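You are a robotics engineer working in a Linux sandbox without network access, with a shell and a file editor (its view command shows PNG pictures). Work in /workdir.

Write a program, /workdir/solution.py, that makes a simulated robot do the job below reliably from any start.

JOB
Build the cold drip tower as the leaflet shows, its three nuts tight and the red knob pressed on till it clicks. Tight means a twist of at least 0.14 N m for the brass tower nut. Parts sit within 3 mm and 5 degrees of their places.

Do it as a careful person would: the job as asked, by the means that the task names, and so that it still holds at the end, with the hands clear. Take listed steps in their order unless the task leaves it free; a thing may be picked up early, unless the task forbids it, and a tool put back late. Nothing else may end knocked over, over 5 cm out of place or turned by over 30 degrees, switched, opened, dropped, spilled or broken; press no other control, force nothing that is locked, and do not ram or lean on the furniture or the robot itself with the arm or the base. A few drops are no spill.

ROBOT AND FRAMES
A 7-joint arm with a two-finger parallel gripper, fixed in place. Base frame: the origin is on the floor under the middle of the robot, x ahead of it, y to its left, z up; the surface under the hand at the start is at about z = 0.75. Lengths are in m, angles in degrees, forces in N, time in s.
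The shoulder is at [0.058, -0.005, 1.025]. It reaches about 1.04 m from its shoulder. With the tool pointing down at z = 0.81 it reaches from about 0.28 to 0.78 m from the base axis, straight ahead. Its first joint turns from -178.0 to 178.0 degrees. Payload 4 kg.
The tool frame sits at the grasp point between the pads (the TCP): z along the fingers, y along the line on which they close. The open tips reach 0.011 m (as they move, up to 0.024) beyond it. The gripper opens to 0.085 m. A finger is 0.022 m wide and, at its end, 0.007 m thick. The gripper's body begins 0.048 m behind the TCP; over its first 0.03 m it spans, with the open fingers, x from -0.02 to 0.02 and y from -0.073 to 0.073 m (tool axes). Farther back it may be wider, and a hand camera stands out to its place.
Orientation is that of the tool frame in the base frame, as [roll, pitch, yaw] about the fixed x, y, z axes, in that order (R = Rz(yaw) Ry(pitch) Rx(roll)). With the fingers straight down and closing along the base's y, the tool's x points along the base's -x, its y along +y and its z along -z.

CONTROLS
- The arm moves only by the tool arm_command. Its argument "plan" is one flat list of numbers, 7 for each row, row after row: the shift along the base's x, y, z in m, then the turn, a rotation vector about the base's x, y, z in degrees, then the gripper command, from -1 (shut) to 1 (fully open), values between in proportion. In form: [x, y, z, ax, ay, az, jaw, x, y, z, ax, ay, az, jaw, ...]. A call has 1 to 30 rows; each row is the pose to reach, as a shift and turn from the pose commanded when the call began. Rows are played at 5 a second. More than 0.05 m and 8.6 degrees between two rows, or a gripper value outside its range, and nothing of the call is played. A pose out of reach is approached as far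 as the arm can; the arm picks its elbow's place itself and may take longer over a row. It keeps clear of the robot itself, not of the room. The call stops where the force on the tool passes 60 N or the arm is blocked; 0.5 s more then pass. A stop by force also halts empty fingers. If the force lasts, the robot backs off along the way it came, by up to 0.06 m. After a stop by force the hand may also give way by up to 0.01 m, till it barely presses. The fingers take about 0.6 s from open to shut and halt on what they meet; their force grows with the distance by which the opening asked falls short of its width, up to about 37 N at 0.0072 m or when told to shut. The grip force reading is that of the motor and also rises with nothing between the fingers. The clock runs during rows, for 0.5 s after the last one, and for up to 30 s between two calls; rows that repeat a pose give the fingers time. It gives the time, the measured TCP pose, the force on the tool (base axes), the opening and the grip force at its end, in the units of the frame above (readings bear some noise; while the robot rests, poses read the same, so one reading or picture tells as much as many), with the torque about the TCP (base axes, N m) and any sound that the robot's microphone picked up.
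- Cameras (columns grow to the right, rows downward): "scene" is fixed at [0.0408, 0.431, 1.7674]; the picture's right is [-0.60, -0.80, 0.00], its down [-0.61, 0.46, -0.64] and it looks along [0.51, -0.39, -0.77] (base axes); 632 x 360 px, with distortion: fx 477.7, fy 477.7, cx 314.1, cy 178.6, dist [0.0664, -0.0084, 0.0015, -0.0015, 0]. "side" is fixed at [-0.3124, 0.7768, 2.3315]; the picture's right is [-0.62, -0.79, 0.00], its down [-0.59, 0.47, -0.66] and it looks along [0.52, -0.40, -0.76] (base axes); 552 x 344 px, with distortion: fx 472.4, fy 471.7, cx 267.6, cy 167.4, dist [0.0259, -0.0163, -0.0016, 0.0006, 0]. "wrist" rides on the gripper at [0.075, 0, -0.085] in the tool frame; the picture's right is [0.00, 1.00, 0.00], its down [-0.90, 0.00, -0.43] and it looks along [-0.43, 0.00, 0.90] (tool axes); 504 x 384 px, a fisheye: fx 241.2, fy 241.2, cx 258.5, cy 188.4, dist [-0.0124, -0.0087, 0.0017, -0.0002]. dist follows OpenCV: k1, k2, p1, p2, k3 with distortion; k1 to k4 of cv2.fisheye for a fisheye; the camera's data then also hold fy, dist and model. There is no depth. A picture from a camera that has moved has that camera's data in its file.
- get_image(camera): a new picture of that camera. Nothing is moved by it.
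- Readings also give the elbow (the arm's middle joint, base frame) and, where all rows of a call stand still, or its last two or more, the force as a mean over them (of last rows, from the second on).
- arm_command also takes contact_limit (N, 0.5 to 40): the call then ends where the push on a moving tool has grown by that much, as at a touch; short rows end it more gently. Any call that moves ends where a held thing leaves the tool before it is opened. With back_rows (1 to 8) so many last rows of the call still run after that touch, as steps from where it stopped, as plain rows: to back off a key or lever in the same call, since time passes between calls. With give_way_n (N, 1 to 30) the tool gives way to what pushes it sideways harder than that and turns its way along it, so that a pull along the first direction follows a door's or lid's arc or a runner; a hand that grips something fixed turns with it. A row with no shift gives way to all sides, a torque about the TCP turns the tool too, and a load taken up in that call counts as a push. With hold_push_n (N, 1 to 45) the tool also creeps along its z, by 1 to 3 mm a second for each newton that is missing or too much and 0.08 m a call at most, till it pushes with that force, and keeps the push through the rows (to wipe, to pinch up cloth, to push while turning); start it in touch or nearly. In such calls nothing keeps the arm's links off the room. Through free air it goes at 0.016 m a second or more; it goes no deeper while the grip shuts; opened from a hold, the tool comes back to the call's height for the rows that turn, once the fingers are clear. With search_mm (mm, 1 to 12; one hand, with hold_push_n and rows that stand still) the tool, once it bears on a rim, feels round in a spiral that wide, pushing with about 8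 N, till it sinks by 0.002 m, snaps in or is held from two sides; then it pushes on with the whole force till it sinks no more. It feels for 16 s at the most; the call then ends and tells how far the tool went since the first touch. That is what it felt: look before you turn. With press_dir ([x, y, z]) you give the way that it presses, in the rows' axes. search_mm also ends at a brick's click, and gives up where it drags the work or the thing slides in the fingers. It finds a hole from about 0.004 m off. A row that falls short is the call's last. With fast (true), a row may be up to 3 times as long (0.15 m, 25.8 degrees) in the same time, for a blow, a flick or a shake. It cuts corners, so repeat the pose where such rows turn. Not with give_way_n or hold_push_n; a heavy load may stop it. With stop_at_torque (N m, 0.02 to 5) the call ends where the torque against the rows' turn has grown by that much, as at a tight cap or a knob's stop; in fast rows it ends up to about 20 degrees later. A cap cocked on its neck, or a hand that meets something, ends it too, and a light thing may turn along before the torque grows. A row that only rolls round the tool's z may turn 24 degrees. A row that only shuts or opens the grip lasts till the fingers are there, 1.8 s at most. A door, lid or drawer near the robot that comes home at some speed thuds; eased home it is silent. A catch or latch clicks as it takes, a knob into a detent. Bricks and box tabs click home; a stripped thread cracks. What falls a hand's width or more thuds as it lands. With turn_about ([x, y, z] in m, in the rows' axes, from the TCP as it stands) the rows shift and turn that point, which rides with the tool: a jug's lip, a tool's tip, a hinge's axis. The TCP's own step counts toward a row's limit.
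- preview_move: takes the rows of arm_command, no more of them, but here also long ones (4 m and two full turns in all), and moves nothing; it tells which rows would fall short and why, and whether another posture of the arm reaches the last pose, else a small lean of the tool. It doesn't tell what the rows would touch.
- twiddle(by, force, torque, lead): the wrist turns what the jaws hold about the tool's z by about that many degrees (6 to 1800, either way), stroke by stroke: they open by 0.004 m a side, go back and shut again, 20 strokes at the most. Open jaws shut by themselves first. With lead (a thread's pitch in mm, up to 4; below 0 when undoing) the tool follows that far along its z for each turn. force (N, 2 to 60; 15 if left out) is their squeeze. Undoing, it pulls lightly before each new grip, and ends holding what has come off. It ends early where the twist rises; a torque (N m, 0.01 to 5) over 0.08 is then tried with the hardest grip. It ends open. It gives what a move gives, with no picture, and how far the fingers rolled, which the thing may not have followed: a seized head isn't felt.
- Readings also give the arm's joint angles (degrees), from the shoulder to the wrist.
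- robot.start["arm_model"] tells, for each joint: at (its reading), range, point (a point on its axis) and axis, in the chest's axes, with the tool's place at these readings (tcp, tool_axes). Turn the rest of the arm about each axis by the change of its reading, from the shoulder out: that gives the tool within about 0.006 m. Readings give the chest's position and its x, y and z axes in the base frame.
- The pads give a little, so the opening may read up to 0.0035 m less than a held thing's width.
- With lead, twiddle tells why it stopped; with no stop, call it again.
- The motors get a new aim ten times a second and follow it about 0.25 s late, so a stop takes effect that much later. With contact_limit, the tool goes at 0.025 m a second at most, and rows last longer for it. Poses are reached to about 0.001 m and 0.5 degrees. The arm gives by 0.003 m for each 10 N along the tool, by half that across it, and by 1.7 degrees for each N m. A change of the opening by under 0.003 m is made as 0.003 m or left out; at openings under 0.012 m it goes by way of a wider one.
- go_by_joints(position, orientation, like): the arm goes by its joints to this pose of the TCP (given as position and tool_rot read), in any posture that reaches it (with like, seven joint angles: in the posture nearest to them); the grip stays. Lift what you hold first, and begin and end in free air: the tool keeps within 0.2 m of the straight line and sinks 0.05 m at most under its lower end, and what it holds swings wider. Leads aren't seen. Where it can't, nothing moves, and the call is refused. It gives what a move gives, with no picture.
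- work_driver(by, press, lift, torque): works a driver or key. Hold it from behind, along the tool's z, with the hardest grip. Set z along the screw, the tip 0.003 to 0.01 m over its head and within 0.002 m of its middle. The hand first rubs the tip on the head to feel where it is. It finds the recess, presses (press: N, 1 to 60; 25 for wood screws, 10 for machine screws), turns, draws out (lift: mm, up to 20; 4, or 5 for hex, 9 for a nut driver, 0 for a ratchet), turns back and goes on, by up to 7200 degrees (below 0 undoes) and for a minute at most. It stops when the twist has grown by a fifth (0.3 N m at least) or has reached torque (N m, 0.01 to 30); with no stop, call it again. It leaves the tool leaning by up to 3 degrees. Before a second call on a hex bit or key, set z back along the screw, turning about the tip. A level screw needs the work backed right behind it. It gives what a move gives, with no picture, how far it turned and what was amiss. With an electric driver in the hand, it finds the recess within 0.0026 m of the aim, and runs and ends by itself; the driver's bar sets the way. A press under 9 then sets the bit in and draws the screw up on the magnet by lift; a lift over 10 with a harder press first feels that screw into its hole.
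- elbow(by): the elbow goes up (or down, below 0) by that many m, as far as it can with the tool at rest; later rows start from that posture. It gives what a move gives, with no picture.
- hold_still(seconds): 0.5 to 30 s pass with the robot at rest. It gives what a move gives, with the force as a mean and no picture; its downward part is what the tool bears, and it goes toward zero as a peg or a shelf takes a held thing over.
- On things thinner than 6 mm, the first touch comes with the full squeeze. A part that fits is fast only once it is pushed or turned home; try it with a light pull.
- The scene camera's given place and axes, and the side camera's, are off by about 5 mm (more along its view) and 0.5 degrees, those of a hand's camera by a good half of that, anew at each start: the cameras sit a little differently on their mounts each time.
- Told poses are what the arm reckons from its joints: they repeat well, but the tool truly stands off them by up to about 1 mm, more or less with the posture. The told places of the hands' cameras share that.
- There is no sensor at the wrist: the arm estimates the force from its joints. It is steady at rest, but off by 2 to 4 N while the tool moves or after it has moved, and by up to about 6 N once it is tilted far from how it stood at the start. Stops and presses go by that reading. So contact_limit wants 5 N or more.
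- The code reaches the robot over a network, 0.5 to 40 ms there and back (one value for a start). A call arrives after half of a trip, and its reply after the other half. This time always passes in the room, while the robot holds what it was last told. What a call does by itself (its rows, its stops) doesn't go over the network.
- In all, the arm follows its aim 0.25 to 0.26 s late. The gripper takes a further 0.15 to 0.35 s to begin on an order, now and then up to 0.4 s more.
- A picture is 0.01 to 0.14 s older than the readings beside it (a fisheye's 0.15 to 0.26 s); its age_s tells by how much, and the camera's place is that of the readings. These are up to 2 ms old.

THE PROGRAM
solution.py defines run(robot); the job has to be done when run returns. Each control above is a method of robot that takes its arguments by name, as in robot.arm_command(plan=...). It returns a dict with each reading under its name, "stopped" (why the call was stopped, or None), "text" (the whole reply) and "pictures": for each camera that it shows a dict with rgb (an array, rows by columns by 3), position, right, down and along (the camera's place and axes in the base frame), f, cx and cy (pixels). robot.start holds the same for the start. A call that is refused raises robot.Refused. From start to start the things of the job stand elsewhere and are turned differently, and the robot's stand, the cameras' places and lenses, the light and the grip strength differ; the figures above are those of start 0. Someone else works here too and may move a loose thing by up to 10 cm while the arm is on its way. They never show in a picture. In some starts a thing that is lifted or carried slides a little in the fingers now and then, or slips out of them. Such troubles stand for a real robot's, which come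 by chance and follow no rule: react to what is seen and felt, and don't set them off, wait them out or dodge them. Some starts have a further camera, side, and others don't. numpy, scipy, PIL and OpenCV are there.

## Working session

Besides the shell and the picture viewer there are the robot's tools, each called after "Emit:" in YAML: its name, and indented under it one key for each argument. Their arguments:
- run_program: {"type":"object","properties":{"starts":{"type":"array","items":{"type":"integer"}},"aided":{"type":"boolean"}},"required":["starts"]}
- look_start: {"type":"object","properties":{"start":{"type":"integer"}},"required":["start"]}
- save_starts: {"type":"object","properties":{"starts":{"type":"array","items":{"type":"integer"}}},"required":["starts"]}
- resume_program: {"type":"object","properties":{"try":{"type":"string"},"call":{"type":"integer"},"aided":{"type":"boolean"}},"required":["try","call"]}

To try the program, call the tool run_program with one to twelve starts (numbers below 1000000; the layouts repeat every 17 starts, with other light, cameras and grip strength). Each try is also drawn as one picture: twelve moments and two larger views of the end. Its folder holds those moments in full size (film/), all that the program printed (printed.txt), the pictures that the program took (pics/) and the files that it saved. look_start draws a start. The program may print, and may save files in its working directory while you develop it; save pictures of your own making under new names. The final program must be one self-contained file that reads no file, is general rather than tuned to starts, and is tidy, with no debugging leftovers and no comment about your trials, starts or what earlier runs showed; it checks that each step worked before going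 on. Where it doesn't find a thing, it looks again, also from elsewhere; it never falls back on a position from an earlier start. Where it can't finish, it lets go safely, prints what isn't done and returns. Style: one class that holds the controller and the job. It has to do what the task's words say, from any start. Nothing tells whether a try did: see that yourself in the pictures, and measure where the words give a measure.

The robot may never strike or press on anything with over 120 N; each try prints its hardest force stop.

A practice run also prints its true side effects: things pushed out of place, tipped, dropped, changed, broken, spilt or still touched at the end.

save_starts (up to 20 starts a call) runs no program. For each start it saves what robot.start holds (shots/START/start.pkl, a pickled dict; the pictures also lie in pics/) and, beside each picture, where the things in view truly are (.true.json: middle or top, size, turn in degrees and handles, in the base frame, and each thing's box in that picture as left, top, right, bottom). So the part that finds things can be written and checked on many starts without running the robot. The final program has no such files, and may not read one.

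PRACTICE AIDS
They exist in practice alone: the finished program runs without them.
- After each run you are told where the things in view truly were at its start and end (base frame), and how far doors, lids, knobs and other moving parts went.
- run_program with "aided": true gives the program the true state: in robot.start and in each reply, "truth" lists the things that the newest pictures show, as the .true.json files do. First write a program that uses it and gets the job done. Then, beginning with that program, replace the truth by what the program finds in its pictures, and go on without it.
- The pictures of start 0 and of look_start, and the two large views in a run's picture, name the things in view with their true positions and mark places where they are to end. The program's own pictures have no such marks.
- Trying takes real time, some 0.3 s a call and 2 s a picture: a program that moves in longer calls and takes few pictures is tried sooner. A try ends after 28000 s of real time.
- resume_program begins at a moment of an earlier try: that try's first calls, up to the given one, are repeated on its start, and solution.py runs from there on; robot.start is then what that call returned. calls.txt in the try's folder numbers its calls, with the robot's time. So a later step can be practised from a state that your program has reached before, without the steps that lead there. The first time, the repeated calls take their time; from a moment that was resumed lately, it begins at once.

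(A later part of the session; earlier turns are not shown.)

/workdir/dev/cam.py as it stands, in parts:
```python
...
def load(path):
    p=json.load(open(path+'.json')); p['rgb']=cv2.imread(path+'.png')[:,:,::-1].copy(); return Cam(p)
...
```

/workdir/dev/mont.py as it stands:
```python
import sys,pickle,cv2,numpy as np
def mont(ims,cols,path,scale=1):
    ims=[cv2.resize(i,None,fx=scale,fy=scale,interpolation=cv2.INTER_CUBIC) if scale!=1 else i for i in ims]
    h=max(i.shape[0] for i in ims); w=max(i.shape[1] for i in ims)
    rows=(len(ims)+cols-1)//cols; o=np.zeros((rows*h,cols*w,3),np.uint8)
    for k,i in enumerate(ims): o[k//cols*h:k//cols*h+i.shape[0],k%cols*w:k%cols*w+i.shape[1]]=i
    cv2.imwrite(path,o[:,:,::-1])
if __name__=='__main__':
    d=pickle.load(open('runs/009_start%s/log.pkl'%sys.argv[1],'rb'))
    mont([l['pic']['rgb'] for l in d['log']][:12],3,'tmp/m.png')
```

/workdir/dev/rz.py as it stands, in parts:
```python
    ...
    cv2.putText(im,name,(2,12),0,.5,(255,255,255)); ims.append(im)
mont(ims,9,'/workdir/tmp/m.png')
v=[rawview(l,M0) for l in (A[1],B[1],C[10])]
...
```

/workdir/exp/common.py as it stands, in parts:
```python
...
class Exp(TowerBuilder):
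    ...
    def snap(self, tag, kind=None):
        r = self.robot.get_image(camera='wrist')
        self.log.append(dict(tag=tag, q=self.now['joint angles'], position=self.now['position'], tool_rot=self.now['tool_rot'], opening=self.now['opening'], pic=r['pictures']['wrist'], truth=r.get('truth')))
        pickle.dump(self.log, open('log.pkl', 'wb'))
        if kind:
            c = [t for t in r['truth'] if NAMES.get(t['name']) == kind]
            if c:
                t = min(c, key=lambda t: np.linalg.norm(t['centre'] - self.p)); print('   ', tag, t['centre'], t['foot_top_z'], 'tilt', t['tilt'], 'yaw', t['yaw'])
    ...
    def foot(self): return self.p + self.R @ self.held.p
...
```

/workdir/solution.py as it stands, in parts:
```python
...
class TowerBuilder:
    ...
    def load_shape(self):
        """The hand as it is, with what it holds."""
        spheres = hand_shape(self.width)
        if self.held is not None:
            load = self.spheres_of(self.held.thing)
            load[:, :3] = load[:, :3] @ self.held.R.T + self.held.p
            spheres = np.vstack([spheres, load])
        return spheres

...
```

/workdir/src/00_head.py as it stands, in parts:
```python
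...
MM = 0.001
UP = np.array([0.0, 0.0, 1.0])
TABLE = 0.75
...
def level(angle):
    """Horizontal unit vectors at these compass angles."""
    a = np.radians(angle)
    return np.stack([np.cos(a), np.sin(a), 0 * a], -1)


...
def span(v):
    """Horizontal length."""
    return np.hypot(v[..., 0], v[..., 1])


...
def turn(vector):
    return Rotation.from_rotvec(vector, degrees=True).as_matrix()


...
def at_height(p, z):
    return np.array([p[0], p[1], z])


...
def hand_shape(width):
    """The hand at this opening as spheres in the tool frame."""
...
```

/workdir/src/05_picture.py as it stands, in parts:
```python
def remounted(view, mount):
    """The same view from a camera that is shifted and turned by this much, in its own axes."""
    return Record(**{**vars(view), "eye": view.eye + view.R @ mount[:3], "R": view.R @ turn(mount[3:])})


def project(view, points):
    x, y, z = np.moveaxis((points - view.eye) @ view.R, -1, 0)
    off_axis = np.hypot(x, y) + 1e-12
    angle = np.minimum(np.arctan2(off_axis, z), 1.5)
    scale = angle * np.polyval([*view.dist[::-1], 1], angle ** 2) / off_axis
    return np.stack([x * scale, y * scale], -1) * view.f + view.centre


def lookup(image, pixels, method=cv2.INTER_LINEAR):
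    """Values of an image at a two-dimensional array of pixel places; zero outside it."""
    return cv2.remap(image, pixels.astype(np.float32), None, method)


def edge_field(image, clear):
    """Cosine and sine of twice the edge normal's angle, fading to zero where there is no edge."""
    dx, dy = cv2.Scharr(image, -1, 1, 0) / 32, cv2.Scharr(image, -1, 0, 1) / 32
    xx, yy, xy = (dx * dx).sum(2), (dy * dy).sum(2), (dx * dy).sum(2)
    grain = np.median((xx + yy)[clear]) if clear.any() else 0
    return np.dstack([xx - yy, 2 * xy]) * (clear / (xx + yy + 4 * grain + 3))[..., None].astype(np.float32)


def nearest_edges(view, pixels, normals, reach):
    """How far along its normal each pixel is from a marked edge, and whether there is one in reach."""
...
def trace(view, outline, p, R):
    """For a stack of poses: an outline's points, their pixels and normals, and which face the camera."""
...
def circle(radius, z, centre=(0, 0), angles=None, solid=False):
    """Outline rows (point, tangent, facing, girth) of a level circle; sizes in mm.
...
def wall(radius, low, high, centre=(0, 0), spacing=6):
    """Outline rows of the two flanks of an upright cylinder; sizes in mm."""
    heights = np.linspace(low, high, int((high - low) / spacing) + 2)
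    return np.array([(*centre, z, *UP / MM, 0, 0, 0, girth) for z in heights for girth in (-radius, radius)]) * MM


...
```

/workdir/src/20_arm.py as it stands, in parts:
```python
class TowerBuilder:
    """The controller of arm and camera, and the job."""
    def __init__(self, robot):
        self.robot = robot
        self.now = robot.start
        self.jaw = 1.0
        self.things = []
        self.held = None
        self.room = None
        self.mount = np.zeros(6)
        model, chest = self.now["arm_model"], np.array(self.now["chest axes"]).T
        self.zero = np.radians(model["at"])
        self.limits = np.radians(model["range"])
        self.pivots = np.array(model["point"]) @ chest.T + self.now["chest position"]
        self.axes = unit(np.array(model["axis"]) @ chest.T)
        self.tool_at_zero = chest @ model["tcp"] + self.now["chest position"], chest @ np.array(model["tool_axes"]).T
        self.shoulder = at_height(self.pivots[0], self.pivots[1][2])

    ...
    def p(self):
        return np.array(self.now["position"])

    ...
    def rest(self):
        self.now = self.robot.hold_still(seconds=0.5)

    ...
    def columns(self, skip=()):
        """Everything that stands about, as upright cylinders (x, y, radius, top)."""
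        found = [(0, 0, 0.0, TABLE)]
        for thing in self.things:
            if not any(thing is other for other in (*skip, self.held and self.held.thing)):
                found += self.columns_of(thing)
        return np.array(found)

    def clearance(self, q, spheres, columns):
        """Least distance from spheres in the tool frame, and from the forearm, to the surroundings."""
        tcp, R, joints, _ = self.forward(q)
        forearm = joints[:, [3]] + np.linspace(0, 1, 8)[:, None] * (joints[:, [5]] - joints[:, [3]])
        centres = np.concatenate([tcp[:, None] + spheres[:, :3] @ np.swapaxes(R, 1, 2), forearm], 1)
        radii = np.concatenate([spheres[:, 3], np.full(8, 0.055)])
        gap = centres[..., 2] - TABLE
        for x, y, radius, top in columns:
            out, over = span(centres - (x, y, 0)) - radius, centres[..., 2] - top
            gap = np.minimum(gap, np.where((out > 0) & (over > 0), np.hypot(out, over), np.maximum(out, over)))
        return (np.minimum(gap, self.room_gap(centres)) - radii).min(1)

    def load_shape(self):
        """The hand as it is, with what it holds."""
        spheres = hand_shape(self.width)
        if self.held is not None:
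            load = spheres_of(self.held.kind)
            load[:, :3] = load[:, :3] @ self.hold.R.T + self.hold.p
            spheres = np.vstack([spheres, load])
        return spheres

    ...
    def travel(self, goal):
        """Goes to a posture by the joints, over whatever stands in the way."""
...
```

```bash
cd /workdir
cat > src/10_parts.py <<'E'
ROD_CIRCLE = 0.062
ROD_TOP = 1.004
THIRDS = np.array([0.0, 120.0, 240.0])
ROD_SPOTS = ROD_CIRCLE / MM * level(THIRDS)[:, :2]


def shelf_outline():
    """The upper edges of a shelf: its ring, three arms and three holes; sizes in mm."""
    arm = np.vstack([
        circle(44, 12, angles=np.arange(26, 95, 5.2)), circle(3.7, 12, (62, 0)),
        circle(13, 12, (62, 0), np.arange(-90, 91, 15)),
        [(x * MM, y * MM, 12 * MM, 1, 0, 0, 0, 0, 0, 0) for x in (47, 52, 57) for y in (-13, 13)]])
    return np.vstack([circle(24.3, 12)] + [turned(arm, turn(UP * angle)) for angle in THIRDS])


def kind(name, count, solids, outline, rings, face, **more):
    """A kind of part; sizes in mm, from the middle of its foot.

    solids: upright cylinders (x, y, radius, top) that contain it; outline: the edges that it shows;
    rings: the circles (radius, height) by which it is first found; face: a circle that shows its colour."""
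    solids = np.array(solids, float) * MM
    return Record(**{"name": name, "count": count, "solids": solids, "outline": np.vstack(outline),
                     "rings": np.array(rings) * MM, "face": circle(*face)[:, :3], "height": solids[:, 3].max(),
                     "radius": (span(solids) + solids[:, 2]).max(), "stands_at": TABLE, "glass": False,
                     "three_armed": False, **more})


BASE = kind("base", 1, [(0, 0, 80, 16), (0, 0, 38, 21)] + [(*spot, 3, 254) for spot in ROD_SPOTS],
            [circle(79.5, 15), circle(33.3, 20), circle(37.7, 20)] + [wall(3, 30, 251, spot, 9) for spot in ROD_SPOTS]
            + [circle(2.8, 254, spot) for spot in ROD_SPOTS], [(79.5, 15), (33.3, 20), (37.7, 20)], (35.5, 20), three_armed=True)
CARAFE = kind("carafe", 1, [(0, 0, 31.5, 70)],
              [circle(27.3, 70), circle(24.3, 70), circle(31.7, 51), circle(31.7, 38)],
              [(26, 70), (31.7, 51), (31.7, 38)], (31.5, 44), glass=True)
FUNNEL = kind("funnel", 1, [(0, 0, 28, 17)], [circle(28.1, 17)], [(28.1, 17)], (20, 15))
PILLAR = kind("pillar", 6, [(0, 0, 9, 100)], [circle(8.8, 100), circle(3.6, 100), wall(9, 10, 95, spacing=9)],
              [(8.8, 100), (3.6, 100)], (6.3, 100), stands_at=TABLE + 0.01)
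SHELF = kind("shelf", 2, [(0, 0, 44, 12)] + [(*spot * k, 13, 12) for spot in ROD_SPOTS for k in (0.75, 1)],
             [shelf_outline()], [(24.3, 12), (44, 12)], (34, 12), three_armed=True)
AMBER = kind("amber glass", 1, [(0, 0, 28, 62)],
             [circle(28, 62), circle(25.3, 62), circle(28, 14), wall(28, 20, 56)], [(28, 62), (28, 14)], (15, 30), glass=True)
FILTER = kind("filter", 1, [(0, 0, 19.5, 4), (0, 0, 5.6, 54)], [circle(19.4, 4), circle(5.4, 54)],
              [(19.4, 4), (5.4, 54)], (12, 4))
DISH = kind("dish", 1, [(0, 0, 30.5, 14.5)], [circle(30.4, 14.5)], [(30.4, 14.5)], (14, 6))
NUT = kind("nut", 3, [(0, 0, 10.5, 14.5)], [circle(10.5, 14.5), circle(3.2, 14.5), wall(10.5, 6, 12)],
           [(10.5, 12)], (6.8, 14.5))
BLUE = kind("blue glass", 1, [(0, 0, 31.5, 78)],
            [circle(31.6, 78), circle(28.8, 78), circle(31.6, 14), wall(31.6, 20, 72), circle(7.5, 20)],
            [(31.4, 78), (31.4, 14)], (18, 40), glass=True)
NEEDLE = kind("needle", 1, [(0, 0, 3.5, 100), (0, 0, 6.5, 25)], [circle(3.3, 100), wall(3.4, 35, 97, spacing=5)],
              [(3.4, 100)], (1, 85), stands_at=TABLE + 0.012)
LID = kind("lid", 1, [(0, 0, 31, 16)], [circle(31.1, 16), circle(3.9, 16)], [(31.1, 16), (3.9, 16)], (18, 16))
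KNOB = kind("knob", 1, [(0, 0, 9.5, 14)], [circle(9.4, 13), circle(9.4, 0, solid=True), wall(9.4, 3, 10)],
            [(9.4, 12)], (4.5, 14))
KINDS = [BASE, SHELF, PILLAR, CARAFE, FUNNEL, DISH, LID, AMBER, BLUE, FILTER, NUT, KNOB, NEEDLE]

ON_TABLE = np.diag([3 * MM, 3 * MM, 0, 0, 0, 3])[[0, 1, 5]]
MOUNT_DOUBT = np.diag([3 * MM, 3 * MM, 7 * MM, 0.4, 0.4, 0.4])
CELL = 2 * MM
MAP = np.stack(np.meshgrid(np.arange(-0.4, 1.1, CELL), np.arange(-1.05, 1.05, CELL), [0.0]), -1)[:, :, 0]


E
cat >> src/05_picture.py <<'E'
def turned(outline, R):
    return np.hstack([outline[:, i:i + 3] @ R.T for i in (0, 3, 6)] + [outline[:, 9:]])


def joint_outline(group):
    """The outline of several things together, about the first one's foot."""
    return np.vstack([turned(thing.kind.outline, thing.R) + [*thing.p - group[0].p, *[0] * 7] for thing in group])


def displace(group, motion):
    """Shifts several things together and turns them about the first one's foot."""
    pivot, R = group[0].p, turn(motion[3:])
    for thing in group:
        thing.p, thing.R = pivot + R @ (thing.p - pivot) + motion[:3], R @ thing.R


def columns_of(thing):
    """A standing thing as upright cylinders (x, y, radius, top)."""
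    solids = thing.kind.solids
    spots = thing.p + (solids[:, :3] * [1, 1, 0]) @ thing.R.T
    return np.c_[spots[:, :2], solids[:, 2], spots[:, 2] + solids[:, 3]]


def spheres_of(kind):
    """A part as spheres about its foot."""
    found = []
    for x, y, radius, top in kind.solids:
        size = min(radius, 0.006)
        for z in np.linspace(size, max(top - size, size), int(top / size / 1.6) + 1):
            for ring in np.arange(radius - size, -MM, -1.6 * size):
                angles = np.linspace(0, 360, int(5 * ring / size) + 2)[1:]
                found += [(*centre, size) for centre in (x, y, z) + ring * level(angles)]
    return np.array(found)


E
cat > src/30_eye.py <<'E'

    # ------------------------------------------------------------------ seeing

    def look(self):
        """A wrist picture with its camera; its mask is 0 on the hand, 1 on its load and 2 elsewhere."""
        self.rest()
        picture = self.robot.get_image(camera="wrist")["pictures"]["wrist"]
        axes = Rotation.from_matrix(np.array([picture[key] for key in ("right", "down", "along")]).T).as_matrix()
        view = remounted(Record(
            image=cv2.GaussianBlur(np.asarray(picture["rgb"], np.float32), (0, 0), 0.6), R=axes,
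            eye=np.array(picture["position"]), f=np.array([picture["f"], picture["fy"]]),
            centre=np.array([picture["cx"], picture["cy"]]), dist=list(picture["dist"])), self.mount)
        view.mask = np.zeros(view.image.shape[:2], np.uint8)
        cv2.circle(view.mask, view.centre.astype(int).tolist(), int(1.02 * view.f[0]), 2, -1)
        for value, spheres in ((1, self.load_shape()), (0, hand_shape(self.width))):
            rays = spheres[:, :3] @ self.R.T + self.p - view.eye
            ahead = rays @ view.R[:, 2] > 0.02
            sizes = spheres[:, 3] / np.linalg.norm(rays, axis=1) * view.f[0] + 3
            for pixel, size in zip(project(view, view.eye + rays)[ahead], sizes[ahead]):
                cv2.circle(view.mask, pixel.round().astype(int).tolist(), int(size), value, -1)
        view.mask[:3] = 0
        view.field = edge_field(view.image, view.mask > 0)
        return view

    def in_sight(self, view, points, pixels, group):
        """Which points of a group are hidden neither by the hand nor by anything opaque."""
        if group[0] is self.held:
            return lookup(view.mask, pixels[None], cv2.INTER_NEAREST)[0] > 0
        columns = np.vstack([np.zeros((0, 4))] + [
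            columns_of(thing) for thing in self.things if not thing.kind.glass and thing is not self.held])
        rays, offsets = (view.eye - points)[:, None], columns[:, :2] - points[:, None, :2]
        below_top = (columns[:, 3] - 2.5 * MM - points[:, 2:]) / np.maximum(rays[..., 2], MM)
        nearest = np.minimum(np.maximum((offsets * rays[..., :2]).sum(2) / (span(rays) ** 2 + 1e-9), 0), below_top)
        hidden = (below_top > 0) & (span(offsets - nearest[..., None] * rays[..., :2]) < columns[:, 2] - 1.5 * MM)
        return (lookup(view.mask, pixels[None], cv2.INTER_NEAREST)[0] == 2) & ~hidden.any(1)

    def agreement(self, group, views, motions=np.zeros((1, 6))):
        """How well the group's outline, after each motion, runs along edges in the views: 1 at best."""
        outline, total, count = joint_outline(group), 0, 0
        for view in views:
            points, pixels, _, facing = trace(view, outline, group[0].p[None], np.eye(3)[None])
            seen = facing[0] & self.in_sight(view, points[0], pixels[0], group)
            if np.abs(motions[:, 5]).max() > 30:
                seen[:] = True
            if seen.any():
                _, pixels, normals, facing = trace(view, outline[seen], group[0].p + motions[:, :3], turn(motions[:, 3:]))
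                facing &= lookup(view.mask, pixels, cv2.INTER_NEAREST) > (group[0] is not self.held)
                (cos, sin), (u, v) = np.moveaxis(lookup(view.field, pixels), 2, 0), np.moveaxis(normals, 2, 0)
                total, count = total + (facing * (cos * (u * u - v * v) + sin * 2 * u * v)).sum(1), count + facing.sum(1)
        return np.zeros(len(motions)) + total / (count + 6)

    def search(self, group, views, *ranges):
        """Moves the group to the best place on a grid; each range is a largest motion and a number of steps."""
        shares = np.array(list(itertools.product(*[np.arange(-steps, steps + 1) / steps for _, steps in ranges])))
        motions = shares @ np.array([motion for motion, _ in ranges])
        merit = self.agreement(group, views, motions) - 0.02 * np.linalg.norm(shares, axis=1)
        displace(group, motions[merit.argmax()])

    def fit(self, groups, views, freedom, reaches=(2.5, 1.5, 1.25), calibrate=False):
        """Moves each group till its outline lies on the edges in the views; can also move the camera's mount.

        The rows of freedom are the motions that a group may have, each as large as is likely."""
        n, trials = len(freedom), np.vstack([np.zeros(6), freedom / 100])
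        moved = np.zeros(n * len(groups) + 6)
        for reach in reaches:
            slopes, gaps, weights = [np.zeros((0, len(moved)))], [[]], [[]]
            for (i, group), view in itertools.product(enumerate(groups), views):
                poses = group[0].p + trials[:, :3], turn(trials[:, 3:])
                points, pixels, normals, facing = trace(view, joint_outline(group), *poses)
                seen = facing[0] & self.in_sight(view, points[0], pixels[0], group)
                if not seen.any():
                    continue
                points, pixels, normals = points[0, seen], pixels[:, seen], normals[0, seen]
                slope = np.zeros((len(points), len(moved)))
                slope[:, n * i:n * i + n] = 100 * ((pixels[1:] - pixels[0]) * normals).sum(2).T
                for k, change in enumerate(MOUNT_DOUBT / 100 if calibrate else ()):
                    slope[:, k - 6] = 100 * ((project(remounted(view, change), points) - pixels[0]) * normals).sum(1)
                gap, weight = nearest_edges(view, pixels[0], normals, reach)
                slopes.append(slope), gaps.append(gap), weights.append(weight)
            J, gap, weight, step = np.vstack(slopes), np.hstack(gaps), np.hstack(weights), 0 * moved
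            for _ in range(6):
                trusted = J.T * weight / (1 + ((gap - J @ step) / (0.3 * reach)) ** 2)
                step = np.linalg.solve(trusted @ J + np.eye(len(moved)), trusted @ gap - moved)
            moved += step
            for i, group in enumerate(groups):
                displace(group, step[n * i:n * i + n] @ freedom)
            if calibrate:
                self.mount = self.mount + step[-6:] @ MOUNT_DOUBT
                views[:] = [remounted(view, step[-6:] @ MOUNT_DOUBT) for view in views]

    def from_above(self, views, z):
        """Each view redrawn on the map at this height: the map's window, the picture, and where it is valid."""
        for view in views:
            column, row = ((view.eye - MAP[0, 0])[:2] / CELL).astype(int)
            half = int(1.35 * (view.eye[2] - z) / CELL)
            window = np.s_[max(row - half, 0):row + half, max(column - half, 0):column + half]
            pixels = project(view, MAP[window] + UP * z)
            mask = cv2.erode(lookup(view.mask, pixels, cv2.INTER_NEAREST), np.ones((3, 3)))
            slant = span(MAP[window] - view.eye) / (view.eye[2] - z)
            yield window, lookup(view.image, pixels), np.float32((mask == 2) * np.clip(1.4 - slant, 0, 1))

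    def ring_map(self, kind, views, levels):
        """For each cell of the map, how well the kind's circles would run along edges if it stood there."""
        total = 0
        for radius, height in kind.rings:
            z = round((kind.stands_at + height) / (3 * MM)) * 3 * MM
            if z not in levels:
                sums = np.zeros((*MAP.shape[:2], 3), np.float32)
                for window, image, weight in self.from_above(views, z):
                    sums[window] += np.dstack([edge_field(image, weight > 0) * weight[..., None], weight])
                levels[z] = sums[..., :2] / (sums[..., 2:] + 0.3)
            y, x = np.mgrid[-45:46, -45:46]
            band, angle = np.exp(-((np.hypot(x, y) - radius / CELL) / 0.8) ** 2), 2 * np.arctan2(y, x)
            for k, wave in enumerate((np.cos(angle), np.sin(angle))):
                total = total + cv2.filter2D(levels[z][..., k], -1, band * wave / band.sum())
        return total / len(kind.rings)
E
python3 - <<'E'
import re
s=open('/workdir/src/20_arm.py').read()
s=s.replace("load = self.spheres_of(self.held.thing)\n            load[:, :3] = load[:, :3] @ self.held.R.T + self.held.p","load = spheres_of(self.held.kind)\n            load[:, :3] = load[:, :3] @ self.hold.R.T + self.hold.p")
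open('/workdir/src/20_arm.py','w').write(s)
E
cat > dev/v.py <<'E'
import sys,pickle,glob,os,time
sys.path.insert(0,'/workdir/dev')
from mont import mont
exec(compile(''.join(open(f).read() for f in sorted(glob.glob('/workdir/src/*.py'))),'src','exec'))
np.set_printoptions(suppress=True,linewidth=200,precision=2)
M0=np.r_[np.array([2.29,1.63,-9.11])*1e-3,[-.24,-.06,-.08]]
START=pickle.load(open('/workdir/shots/0/start.pkl','rb'))
class Fake:
    start=START
    def hold_still(s,**k): return s.now
    def get_image(s,**k): return {'pictures':{'wrist':s.pic}}
def builder(m=np.zeros(6)):
    b=TowerBuilder(Fake()); b.mount=np.array(m); return b
def see(b,l):
    b.robot.now={'position':l['position'],'tool_rot':l['tool_rot'],'opening':l['opening'],'joint angles':l['q']}; b.robot.pic=l['pic']; v=TowerBuilder.look(b); v.tag=l['tag']; v.rgb=l['pic']['rgb']; return v
def L(r):
    d=pickle.load(open('/workdir/runs/%s/log.pkl'%r,'rb')); return d['log'] if isinstance(d,dict) else d
SETS=['009_start%d'%i for i in range(9)]+['021_start%d'%i for i in (0,17,9,10,11,12,13,14,15,16)]
NAMES={'tower base':BASE,'wooden pillar':PILLAR,'ring shelf':SHELF,'banded carafe':CARAFE,'carafe funnel':FUNNEL,'amber grounds glass':AMBER,'steel filter':FILTER,'spreader dish':DISH,'blue water glass':BLUE,'valve needle':NEEDLE,'wooden lid':LID}
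def truth(tr):
    out=[]
    for t in tr:
        if t['name'] not in NAMES: continue
        k=NAMES[t['name']]; p=np.array([*t['centre'][:2],t['foot_top_z'][0]]); yaw=t['yaw']+90
        if k is SHELF: p=p-.0155*level(yaw)
        out.append(Record(kind=k,p=p,R=turn(UP*yaw)))
    return out
def truth0(r):
    import json
    n=int(r.split('start')[1])%17
    d=json.load(open(glob.glob('/workdir/shots/%d/pics/*scene.true.json'%n)[0])); 
    return truth(d if isinstance(d,list) else d['things'])
def draw(b,v,things,s=3,col=(255,0,255)):
    im=cv2.resize(v.rgb,None,fx=s,fy=s,interpolation=cv2.INTER_CUBIC)
    for t in things:
        P,uv,n,f=trace(v,joint_outline([t]),t.p[None],np.eye(3)[None]); ok=f[0]&b.in_sight(v,P[0],uv[0],[t])
        for x in uv[0][ok]: cv2.circle(im,tuple(int(round(c)) for c in (x+.5)*s-.5),1,col,-1)
    return im
def zoom(b,v,t,size=330,things=None,margin=1.25):
    c=t.p+t.R[:,2]*t.kind.height*.6; uv=project(v,c); r=max(t.kind.radius,t.kind.height*.45)*margin/np.linalg.norm(c-v.eye)*241
    s=size/(2*r); A=np.array([[s,0,size/2-s*uv[0]],[0,s,size/2-s*uv[1]]]); im=cv2.warpAffine(v.rgb,A,(size,size),flags=cv2.INTER_CUBIC)
    for t in things or [t]:
        P,uv,n,f=trace(v,joint_outline([t]),t.p[None],np.eye(3)[None]); ok=f[0]&b.in_sight(v,P[0],uv[0],[t])
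        for x in uv[0][ok]@A[:,:2].T+A[:,2]: cv2.circle(im,tuple(int(round(c)) for c in x),1,(255,0,255),-1)
    return im
E
cat > dev/t1.py <<'E'
from v import *
out={}
for r in SETS:
    b=builder(); ls=[l for l in L(r) if l['tag'] in('inner','outer','tower','survey')]; V=[see(b,l) for l in ls]; T=truth0(r); b.things=T; P0=[t.p.copy() for t in T]; t0=time.time()
    G=[[t] for t in T if t.kind in (BASE,SHELF,FUNNEL,DISH)]
    b.fit(G,V,ON_TABLE,(6,4,3,2),True); m1=b.mount.copy()
    b.fit([[t] for t in T],V,ON_TABLE,(2,1.5,1.25),True)
    e=np.array([t.p-p for t,p in zip(T,P0)])[:,:2]*1e3
    print(r,(m1*[1e3,1e3,1e3,1,1,1]),(b.mount*[1e3,1e3,1e3,1,1,1]),'err',np.abs(e).mean(0),'%.0fs'%(time.time()-t0),np.array([b.agreement([t],V)[0] for t in T if t.kind is not PILLAR]))
    out[r]=(b.mount,[(t.kind.name,t.p,t.R) for t in T])
pickle.dump(out,open('/workdir/tmp/cal.pkl','wb'))
E
cd dev; python3 t1.py
```

```text
009_start0 [ 1.84  1.82 -9.31 -0.21 -0.03 -0.02] [ 2.1   1.95 -9.43 -0.19 -0.06 -0.03] err [0.77 0.66] 1s [0.71 0.87 0.84 0.59 0.71 0.63 0.68 0.88 0.32 0.44]
009_start1 [ 1.25  0.71  3.99  0.02  0.44 -0.28] [ 1.4   0.97  3.96  0.05  0.43 -0.29] err [0.48 1.12] 1s [0.71 0.75 0.82 0.54 0.85 0.56 0.57 0.91 0.28 0.42]
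009_start2 [-2.12 -0.26 -2.41 -0.12 -0.13 -0.02] [-2.01 -0.16 -2.35 -0.11 -0.15 -0.04] err [0.31 0.36] 1s [0.78 0.85 0.85 0.51 0.91 0.73 0.38 0.87 0.43 0.51]
009_start3 [ 0.58 -1.81  0.84 -0.08  0.03 -0.26] [ 0.71 -1.59  0.82 -0.05  0.02 -0.26] err [0.7  0.48] 1s [0.76 0.88 0.89 0.6  0.85 0.64 0.49 0.9  0.37 0.55]
009_start4 [-0.51 -0.74  4.43 -0.09  0.26 -0.44] [-0.39 -0.61  4.43 -0.07  0.24 -0.44] err [1.14 0.36] 1s [0.78 0.8  0.86 0.6  0.87 0.51 0.55 0.96 0.39 0.47]
009_start5 [ 0.56 -1.   -1.09 -0.4  -0.33 -0.05] [ 0.61 -0.81 -1.1  -0.37 -0.34 -0.05] err [0.4 0.7] 1s [0.74 0.86 0.87 0.55 0.79 0.63 0.47 0.89 0.26 0.5 ]
009_start6 [-0.04  1.01  4.09 -0.22  0.37 -0.11] [ 0.03  1.24  4.11 -0.19  0.37 -0.13] err [0.77 1.21] 1s [0.72 0.87 0.86 0.57 0.82 0.47 0.48 0.91 0.34 0.45]
009_start7 [-1.65 -1.66  0.75 -0.1  -0.1  -0.21] [-1.53 -1.35  0.72 -0.06 -0.11 -0.23] err [0.59 0.49] 1s [0.76 0.85 0.9  0.55 0.66 0.5  0.41 0.84 0.32 0.6 ]
009_start8 [-0.11 -1.27 -2.52 -0.15  0.07 -0.1 ] [ 0.06 -1.18 -2.53 -0.14  0.05 -0.1 ] err [0.59 0.29] 1s [0.74 0.86 0.88 0.56 0.85 0.59 0.43 0.94 0.63 0.44]
021_start0 [ 1.91  1.81 -9.46 -0.2  -0.05 -0.02] [ 2.1   2.01 -9.56 -0.18 -0.07 -0.03] err [0.81 0.65] 2s [0.69 0.86 0.8  0.59 0.85 0.65 0.71 0.84 0.32 0.43]
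021_start17 [ 0.42  0.82  0.11 -0.36 -0.21  0.03] [ 0.62  1.01  0.06 -0.34 -0.23  0.02] err [0.37 0.32] 2s [0.65 0.83 0.79 0.56 0.81 0.58 0.67 0.9  0.25 0.42]
021_start9 [ 2.56  0.43  0.5  -0.38 -0.24 -0.12] [ 2.82  0.54  0.41 -0.37 -0.27 -0.13] err [1.15 0.38] 2s [0.71 0.84 0.84 0.55 0.69 0.64 0.47 0.91 0.33 0.52]
021_start10 [ 1.38 -1.08  0.96 -0.09 -0.19  0.26] [ 1.47 -0.98  0.96 -0.08 -0.2   0.25] err [0.45 0.31] 2s [0.75 0.79 0.86 0.57 0.65 0.51 0.51 0.91 0.33 0.43]
021_start11 [ 1.25 -1.41 -3.98 -0.07  0.32 -0.29] [ 1.39 -1.28 -4.   -0.06  0.31 -0.3 ] err [0.31 0.73] 2s [0.65 0.77 0.85 0.53 0.76 0.67 0.57 0.96 0.42 0.55]
021_start12 [ 1.52 -1.59  1.63 -0.56 -0.1  -0.13] [ 1.63 -1.39  1.71 -0.54 -0.12 -0.14] err [0.43 0.87] 2s [0.76 0.83 0.83 0.58 0.86 0.56 0.51 0.94 0.35 0.53]
021_start13 [ 0.34  2.28 -1.42 -0.15  0.09  0.17] [ 0.37  2.39 -1.46 -0.14  0.08  0.16] err [0.38 0.49] 2s [0.71 0.81 0.84 0.57 0.84 0.65 0.78 0.9  0.44 0.5 ]
021_start14 [ 1.15 -1.79 -2.8  -0.02  0.13 -0.03] [ 1.27 -1.72 -2.85 -0.01  0.12 -0.03] err [1.05 0.26] 2s [0.74 0.79 0.85 0.57 0.87 0.6  0.8  0.9  0.53 0.52]
021_start15 [-0.02 -2.2  -0.09 -0.41  0.2   0.29] [ 0.18 -2.04 -0.1  -0.39  0.18  0.29] err [0.38 1.08] 2s [0.74 0.76 0.86 0.59 0.85 0.7  0.55 0.95 0.53 0.49]
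021_start16 [ 1.44  1.52  1.28  0.02  0.31 -0.12] [ 1.52  1.72  1.26  0.05  0.3  -0.12] err [0.31 0.41] 2s [0.72 0.77 0.84 0.5  0.87 0.67 0.63 0.91 0.48 0.5 ]
```

```bash
cd /workdir; cat >> src/30_eye.py <<'E'

    def tint(self, thing, views):
        """Brightness, redness and yellowness of a thing's face, as logarithms against the table round it."""
        face = thing.p + thing.kind.face @ thing.R.T
        around = at_height(thing.p, TABLE) + (thing.kind.radius + 0.012) * level(np.arange(0, 360, 10))
        tints = []
        for view in views:
            shades = []
            for points in (face, around):
                pixels = project(view, points)
                seen = self.in_sight(view, points, pixels, [thing])
                if seen.mean() > 0.5:
                    shades.append(np.median(np.log(lookup(view.image, pixels[None])[0, seen] + 12) @ OPPONENTS, 0))
            if len(shades) == 2 and span(thing.p - view.eye) < view.eye[2] - TABLE:
                tints.append(shades[0] - shades[1])
        return np.median(tints, 0) if tints else np.zeros(3)

    def candidates(self, kind, views, levels, count):
        """The places where a part of this kind most likely stands, each fitted to the views."""
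        merit = self.ring_map(kind, views, levels)
        found = []
        for _ in range(count):
            spot = MAP[np.unravel_index(merit.argmax(), merit.shape)]
            merit[span(MAP - spot) < max(kind.radius, 0.02)] = -1
            thing = Record(kind=kind, p=spot + UP * kind.stands_at, R=np.eye(3))
            near = sorted(views, key=lambda view: span(view.eye - spot))[:8]
            if kind.three_armed:
                self.search([thing], near, ([0, 0, 0, 0, 0, 60], 60))
            self.fit([[thing]], near, ON_TABLE)
            thing.edges, thing.tint = self.agreement([thing], near)[0], self.tint(thing, near)
            found.append(thing)
        return found
E
python3 - <<'E'
s=open('/workdir/src/10_parts.py').read()
s=s.replace("CELL = 2 * MM","OPPONENTS = np.array([[1 / 3, 1, 0.5], [1 / 3, -1, 0.5], [1 / 3, 0, -1]])\nCELL = 2 * MM")
open('/workdir/src/10_parts.py','w').write(s)
E
cat > dev/t2.py <<'E'
from v import *
cal=pickle.load(open('/workdir/tmp/cal.pkl','rb')); out={}
for r in SETS:
    b=builder(cal[r][0]); V=[see(b,l) for l in L(r) if l['tag'] in('inner','outer','tower','survey')]; T=truth0(r); t0=time.time(); lv={}
    for k in KINDS:
        C=b.candidates(k,V,lv,k.count+5)
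        for i,c in enumerate(C):
            d=[(span(t.p-c.p),t.kind.name) for t in T]; d=min(d)
            out.setdefault(k.name,[]).append((r,i,c.p,c.edges,c.tint,d[1] if d[0]<.006 else '-'))
    print(r,'%.0f'%(time.time()-t0),end='; ',flush=True)
pickle.dump(out,open('/workdir/tmp/cand.pkl','wb'))
E
cat > dev/t3.py <<'E'
from v import *
out=pickle.load(open('/workdir/tmp/cand.pkl','rb'))
im=np.full((4*400,4*480,3),255,np.uint8)
for n,(k,rows) in enumerate(out.items()):
    tr=[x for x in rows if x[5]==k]; fa=[x for x in rows if x[5]!=k]
    if tr: print(k,len(tr),'rank',max(x[1] for x in tr),'edge %.2f %.2f'%(min(x[3] for x in tr),np.median([x[3] for x in tr])),'false %.2f'%max(x[3] for x in fa),'tint',np.min([x[4] for x in tr],0),np.median([x[4] for x in tr],0),np.max([x[4] for x in tr],0))
    o=np.array([n%4*480+160,n//4*400+220]); cv2.putText(im,k,(o[0]-150,o[1]-200),0,.6,(0,0,0)); cv2.line(im,o-[150,0],o+[300,0],(200,)*3); cv2.line(im,o-[0,200],o+[0,170],(200,)*3)
    for x in rows:
        if x[3]>.12: cv2.circle(im,(o+x[4][1:]*[250,-150]).astype(int).tolist(),int(x[3]*14),(0,160,0) if x[5]==k else (255,0,0) if x[5]=='-' else (0,0,255),1)
mont([im],1,'/workdir/tmp/m.png',.9)
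E
cd dev; python3 t2.py; echo; python3 t3.py
```

```text
009_start0 10; 009_start1 10; 009_start2 11; 009_start3 10; 009_start4 10; 009_start5 10; 009_start6 10; 009_start7 10; 009_start8 11; 021_start0 14; 021_start17 14; 021_start9 13; 021_start10 12; 021_start11 12; 021_start12 12; 021_start13 12; 021_start14 12; 021_start15 12; 021_start16 12; 
base 19 rank 0 edge 0.68 0.75 false 0.27 tint [-0.11  0.17  0.18] [0.17 0.2  0.32] [0.25 0.27 0.48]
shelf 38 rank 1 edge 0.81 0.90 false 0.33 tint [-0.15  0.18  0.16] [0.27 0.25 0.25] [0.41 0.34 0.38]
pillar 114 rank 5 edge 0.52 0.69 false 0.33 tint [-0.36 -0.05 -0.16] [-0.11  0.02 -0.08] [0.14 0.09 0.02]
carafe 19 rank 0 edge 0.53 0.59 false 0.61 tint [-0.5   0.06 -0.02] [-0.25  0.09  0.02] [-0.13  0.24  0.13]
funnel 19 rank 1 edge 0.71 0.87 false 0.87 tint [-0.22  0.52  0.35] [-0.15  0.71  0.47] [-0.06  0.77  0.52]
dish 19 rank 1 edge 0.88 0.93 false 0.89 tint [ 0.31  0.06 -0.02] [0.45 0.12 0.02] [0.7  0.26 0.15]
amber glass 19 rank 3 edge 0.48 0.68 false 0.55 tint [-0.38  0.23  0.33] [-0.22  0.29  0.38] [-0.16  0.34  0.47]
blue glass 17 rank 5 edge 0.32 0.40 false 0.49 tint [-0.24 -0.21 -0.35] [-0.11 -0.16 -0.28] [-0.02 -0.06 -0.2 ]
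filter 19 rank 0 edge 0.42 0.58 false 0.63 tint [-0.06  0.04 -0.1 ] [ 0.15  0.09 -0.05] [0.27 0.14 0.01]
```

View /workdir/tmp/m.png

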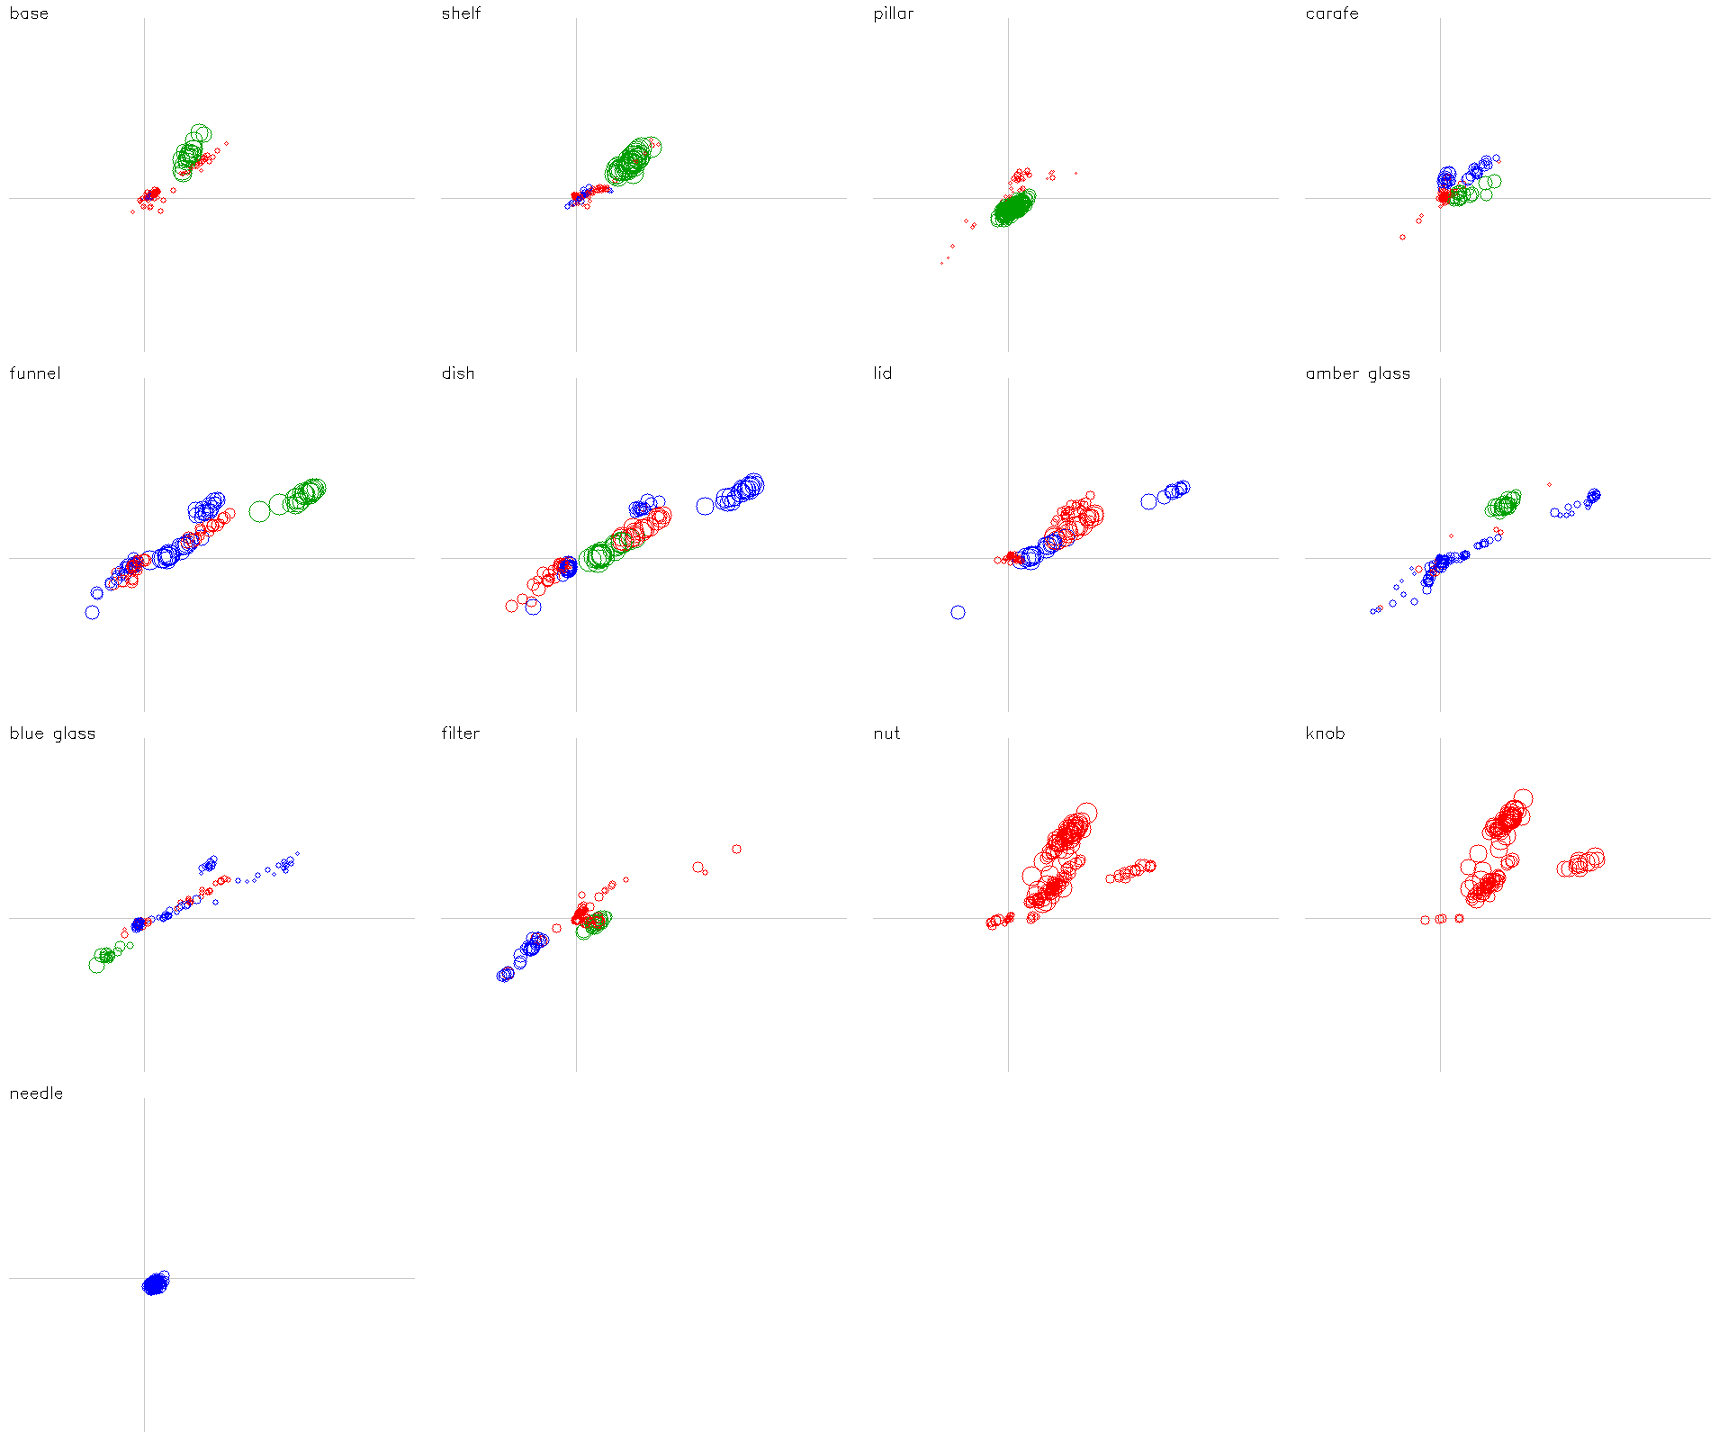

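```bash
cd /workdir; python3 - <<'E'
s=open('/workdir/src/30_eye.py').read()
s=s.replace("""        merit = self.ring_map(kind, views, levels)
        found = []
""","""        merit = self.ring_map(kind, views, levels)
        for x, y, radius, _ in self.columns():
            merit[span(MAP - (x, y, 0)) < radius + 0.7 * kind.solids[0, 2]] = -1
        found = []
""")
open('/workdir/src/30_eye.py','w').write(s)
s=open('/workdir/src/20_arm.py').read()
a=s.index("        found = [(0, 0, 0.0, TABLE)]"); b=s.index("    def clearance")
s=s[:a]+"""        standing = [thing for thing in self.things if not any(thing is other for other in (*skip, self.held))]
        return np.vstack([np.zeros((0, 4))] + [columns_of(thing) for thing in standing])

"""+s[b:]
open('/workdir/src/20_arm.py','w').write(s)
E
cat > dev/t2.py <<'E'
from v import *
cal=pickle.load(open('/workdir/tmp/cal.pkl','rb')); out={}; ims=[]
PRO={'carafe':(-.25,.1,.03),'funnel':(-.15,.68,.46),'dish':(.48,.14,.04),'lid':(-.1,.25,.2),'amber glass':(-.23,.29,.39),'blue glass':(-.11,-.15,-.28),'filter':(.13,.09,-.05),'nut':(0,.24,.58),'knob':(-.3,.58,.35)}
for r in SETS:
    b=builder(cal[r][0]); V=[see(b,l) for l in L(r) if l['tag'] in('inner','outer','tower','survey')]; T=truth0(r); t0=time.time(); lv={}
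    for k in KINDS:
        C=b.candidates(k,V,lv,k.count+3)
        for c in C: c.m=c.edges-(np.maximum(np.abs(c.tint-PRO[k.name])-[.25,.12,.14],0).sum()*1.5 if k.name in PRO else 0)
        C.sort(key=lambda c:-c.m); b.things+=C[:k.count]
        for i,c in enumerate(C):
            d=[(span(t.p-c.p),t.kind.name) for t in T]; d=min(d)
            out.setdefault(k.name,[]).append((r,i,c.p,c.edges,c.tint,d[1] if d[0]<.006 else '-',c.m))
            if k in (FILTER,LID,KNOB,NEEDLE,NUT,BLUE) and (i==k.count-1 or (i==k.count and k is FILTER)):
                v=min(V,key=lambda v:span(v.eye-c.p)+(lookup(v.mask,project(v,c.p)[None,None],0)[0,0]<2)); im=zoom(b,v,Record(kind=k,p=c.p,R=c.R),100,things=[],margin=1.6); cv2.putText(im,'%.2f %.2f'%(c.edges,c.m),(2,10),0,.4,(255,255,0)); ims.append(im)
    out.setdefault('all',{})[r]=[(t.kind.name,t.p,t.R) for t in b.things]
pickle.dump(out,open('/workdir/tmp/cand.pkl','wb'))
mont([ims[j*7+i] for i in range(7) for j in range(19)],19,'/workdir/tmp/m.png')
for k in KINDS:
    rows=out[k.name]; tr=[x for x in rows if x[1]<k.count]; fa=[x for x in rows if x[1]>=k.count]
    print(k.name,sum(x[5]==k.name for x in tr),len(tr),'merit %.2f %.2f'%(min(x[6] for x in tr),np.median([x[6] for x in tr])),'false %.2f'%max(x[6] for x in fa),'tint',np.min([x[4] for x in tr],0),np.median([x[4] for x in tr],0),np.max([x[4] for x in tr],0))
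E
cd dev; python3 t2.py
```

```text
base 19 19 merit 0.68 0.75 false 0.26 tint [-0.11  0.17  0.18] [0.17 0.2  0.32] [0.25 0.27 0.48]
shelf 38 38 merit 0.81 0.90 false 0.33 tint [-0.15  0.18  0.16] [0.27 0.25 0.25] [0.41 0.34 0.38]
pillar 114 114 merit 0.52 0.69 false 0.33 tint [-0.36 -0.05 -0.16] [-0.11  0.02 -0.08] [0.14 0.09 0.02]
carafe 19 19 merit 0.53 0.58 false 0.56 tint [-0.5   0.06 -0.02] [-0.26  0.09  0.02] [-0.13  0.24  0.13]
funnel 19 19 merit 0.71 0.87 false 0.30 tint [-0.22  0.52  0.35] [-0.15  0.71  0.47] [-0.07  0.77  0.52]
dish 19 19 merit 0.88 0.93 false 0.84 tint [ 0.31  0.06 -0.02] [0.45 0.12 0.02] [0.7  0.26 0.15]
lid 0 19 merit 0.46 0.81 false 0.43 tint [-0.27  0.21  0.13] [-0.11  0.31  0.24] [0.19 0.39 0.33]
amber glass 19 19 merit 0.48 0.68 false 0.29 tint [-0.38  0.23  0.33] [-0.22  0.29  0.38] [-0.16  0.34  0.47]
blue glass 19 19 merit 0.28 0.39 false -0.01 tint [-0.24 -0.21 -0.35] [-0.11 -0.16 -0.29] [-0.02 -0.06 -0.2 ]
filter 19 19 merit 0.42 0.58 false 0.50 tint [-0.06  0.04 -0.1 ] [ 0.15  0.09 -0.05] [0.27 0.14 0.01]
nut 0 57 merit 0.12 0.72 false 0.22 tint [-0.38  0.11  0.11] [-0.01  0.26  0.59] [0.46 0.35 0.78]
knob 0 19 merit -0.62 0.69 false -0.29 tint [-0.22  0.08 -0.01] [-0.08  0.61  0.39] [-0.04  0.71  0.46]
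needle 0 19 merit 0.03 0.14 false 0.24 tint [-0.36 -0.3  -0.48] [-0.15  0.06  0.06] [0.31 0.15 0.22]
```

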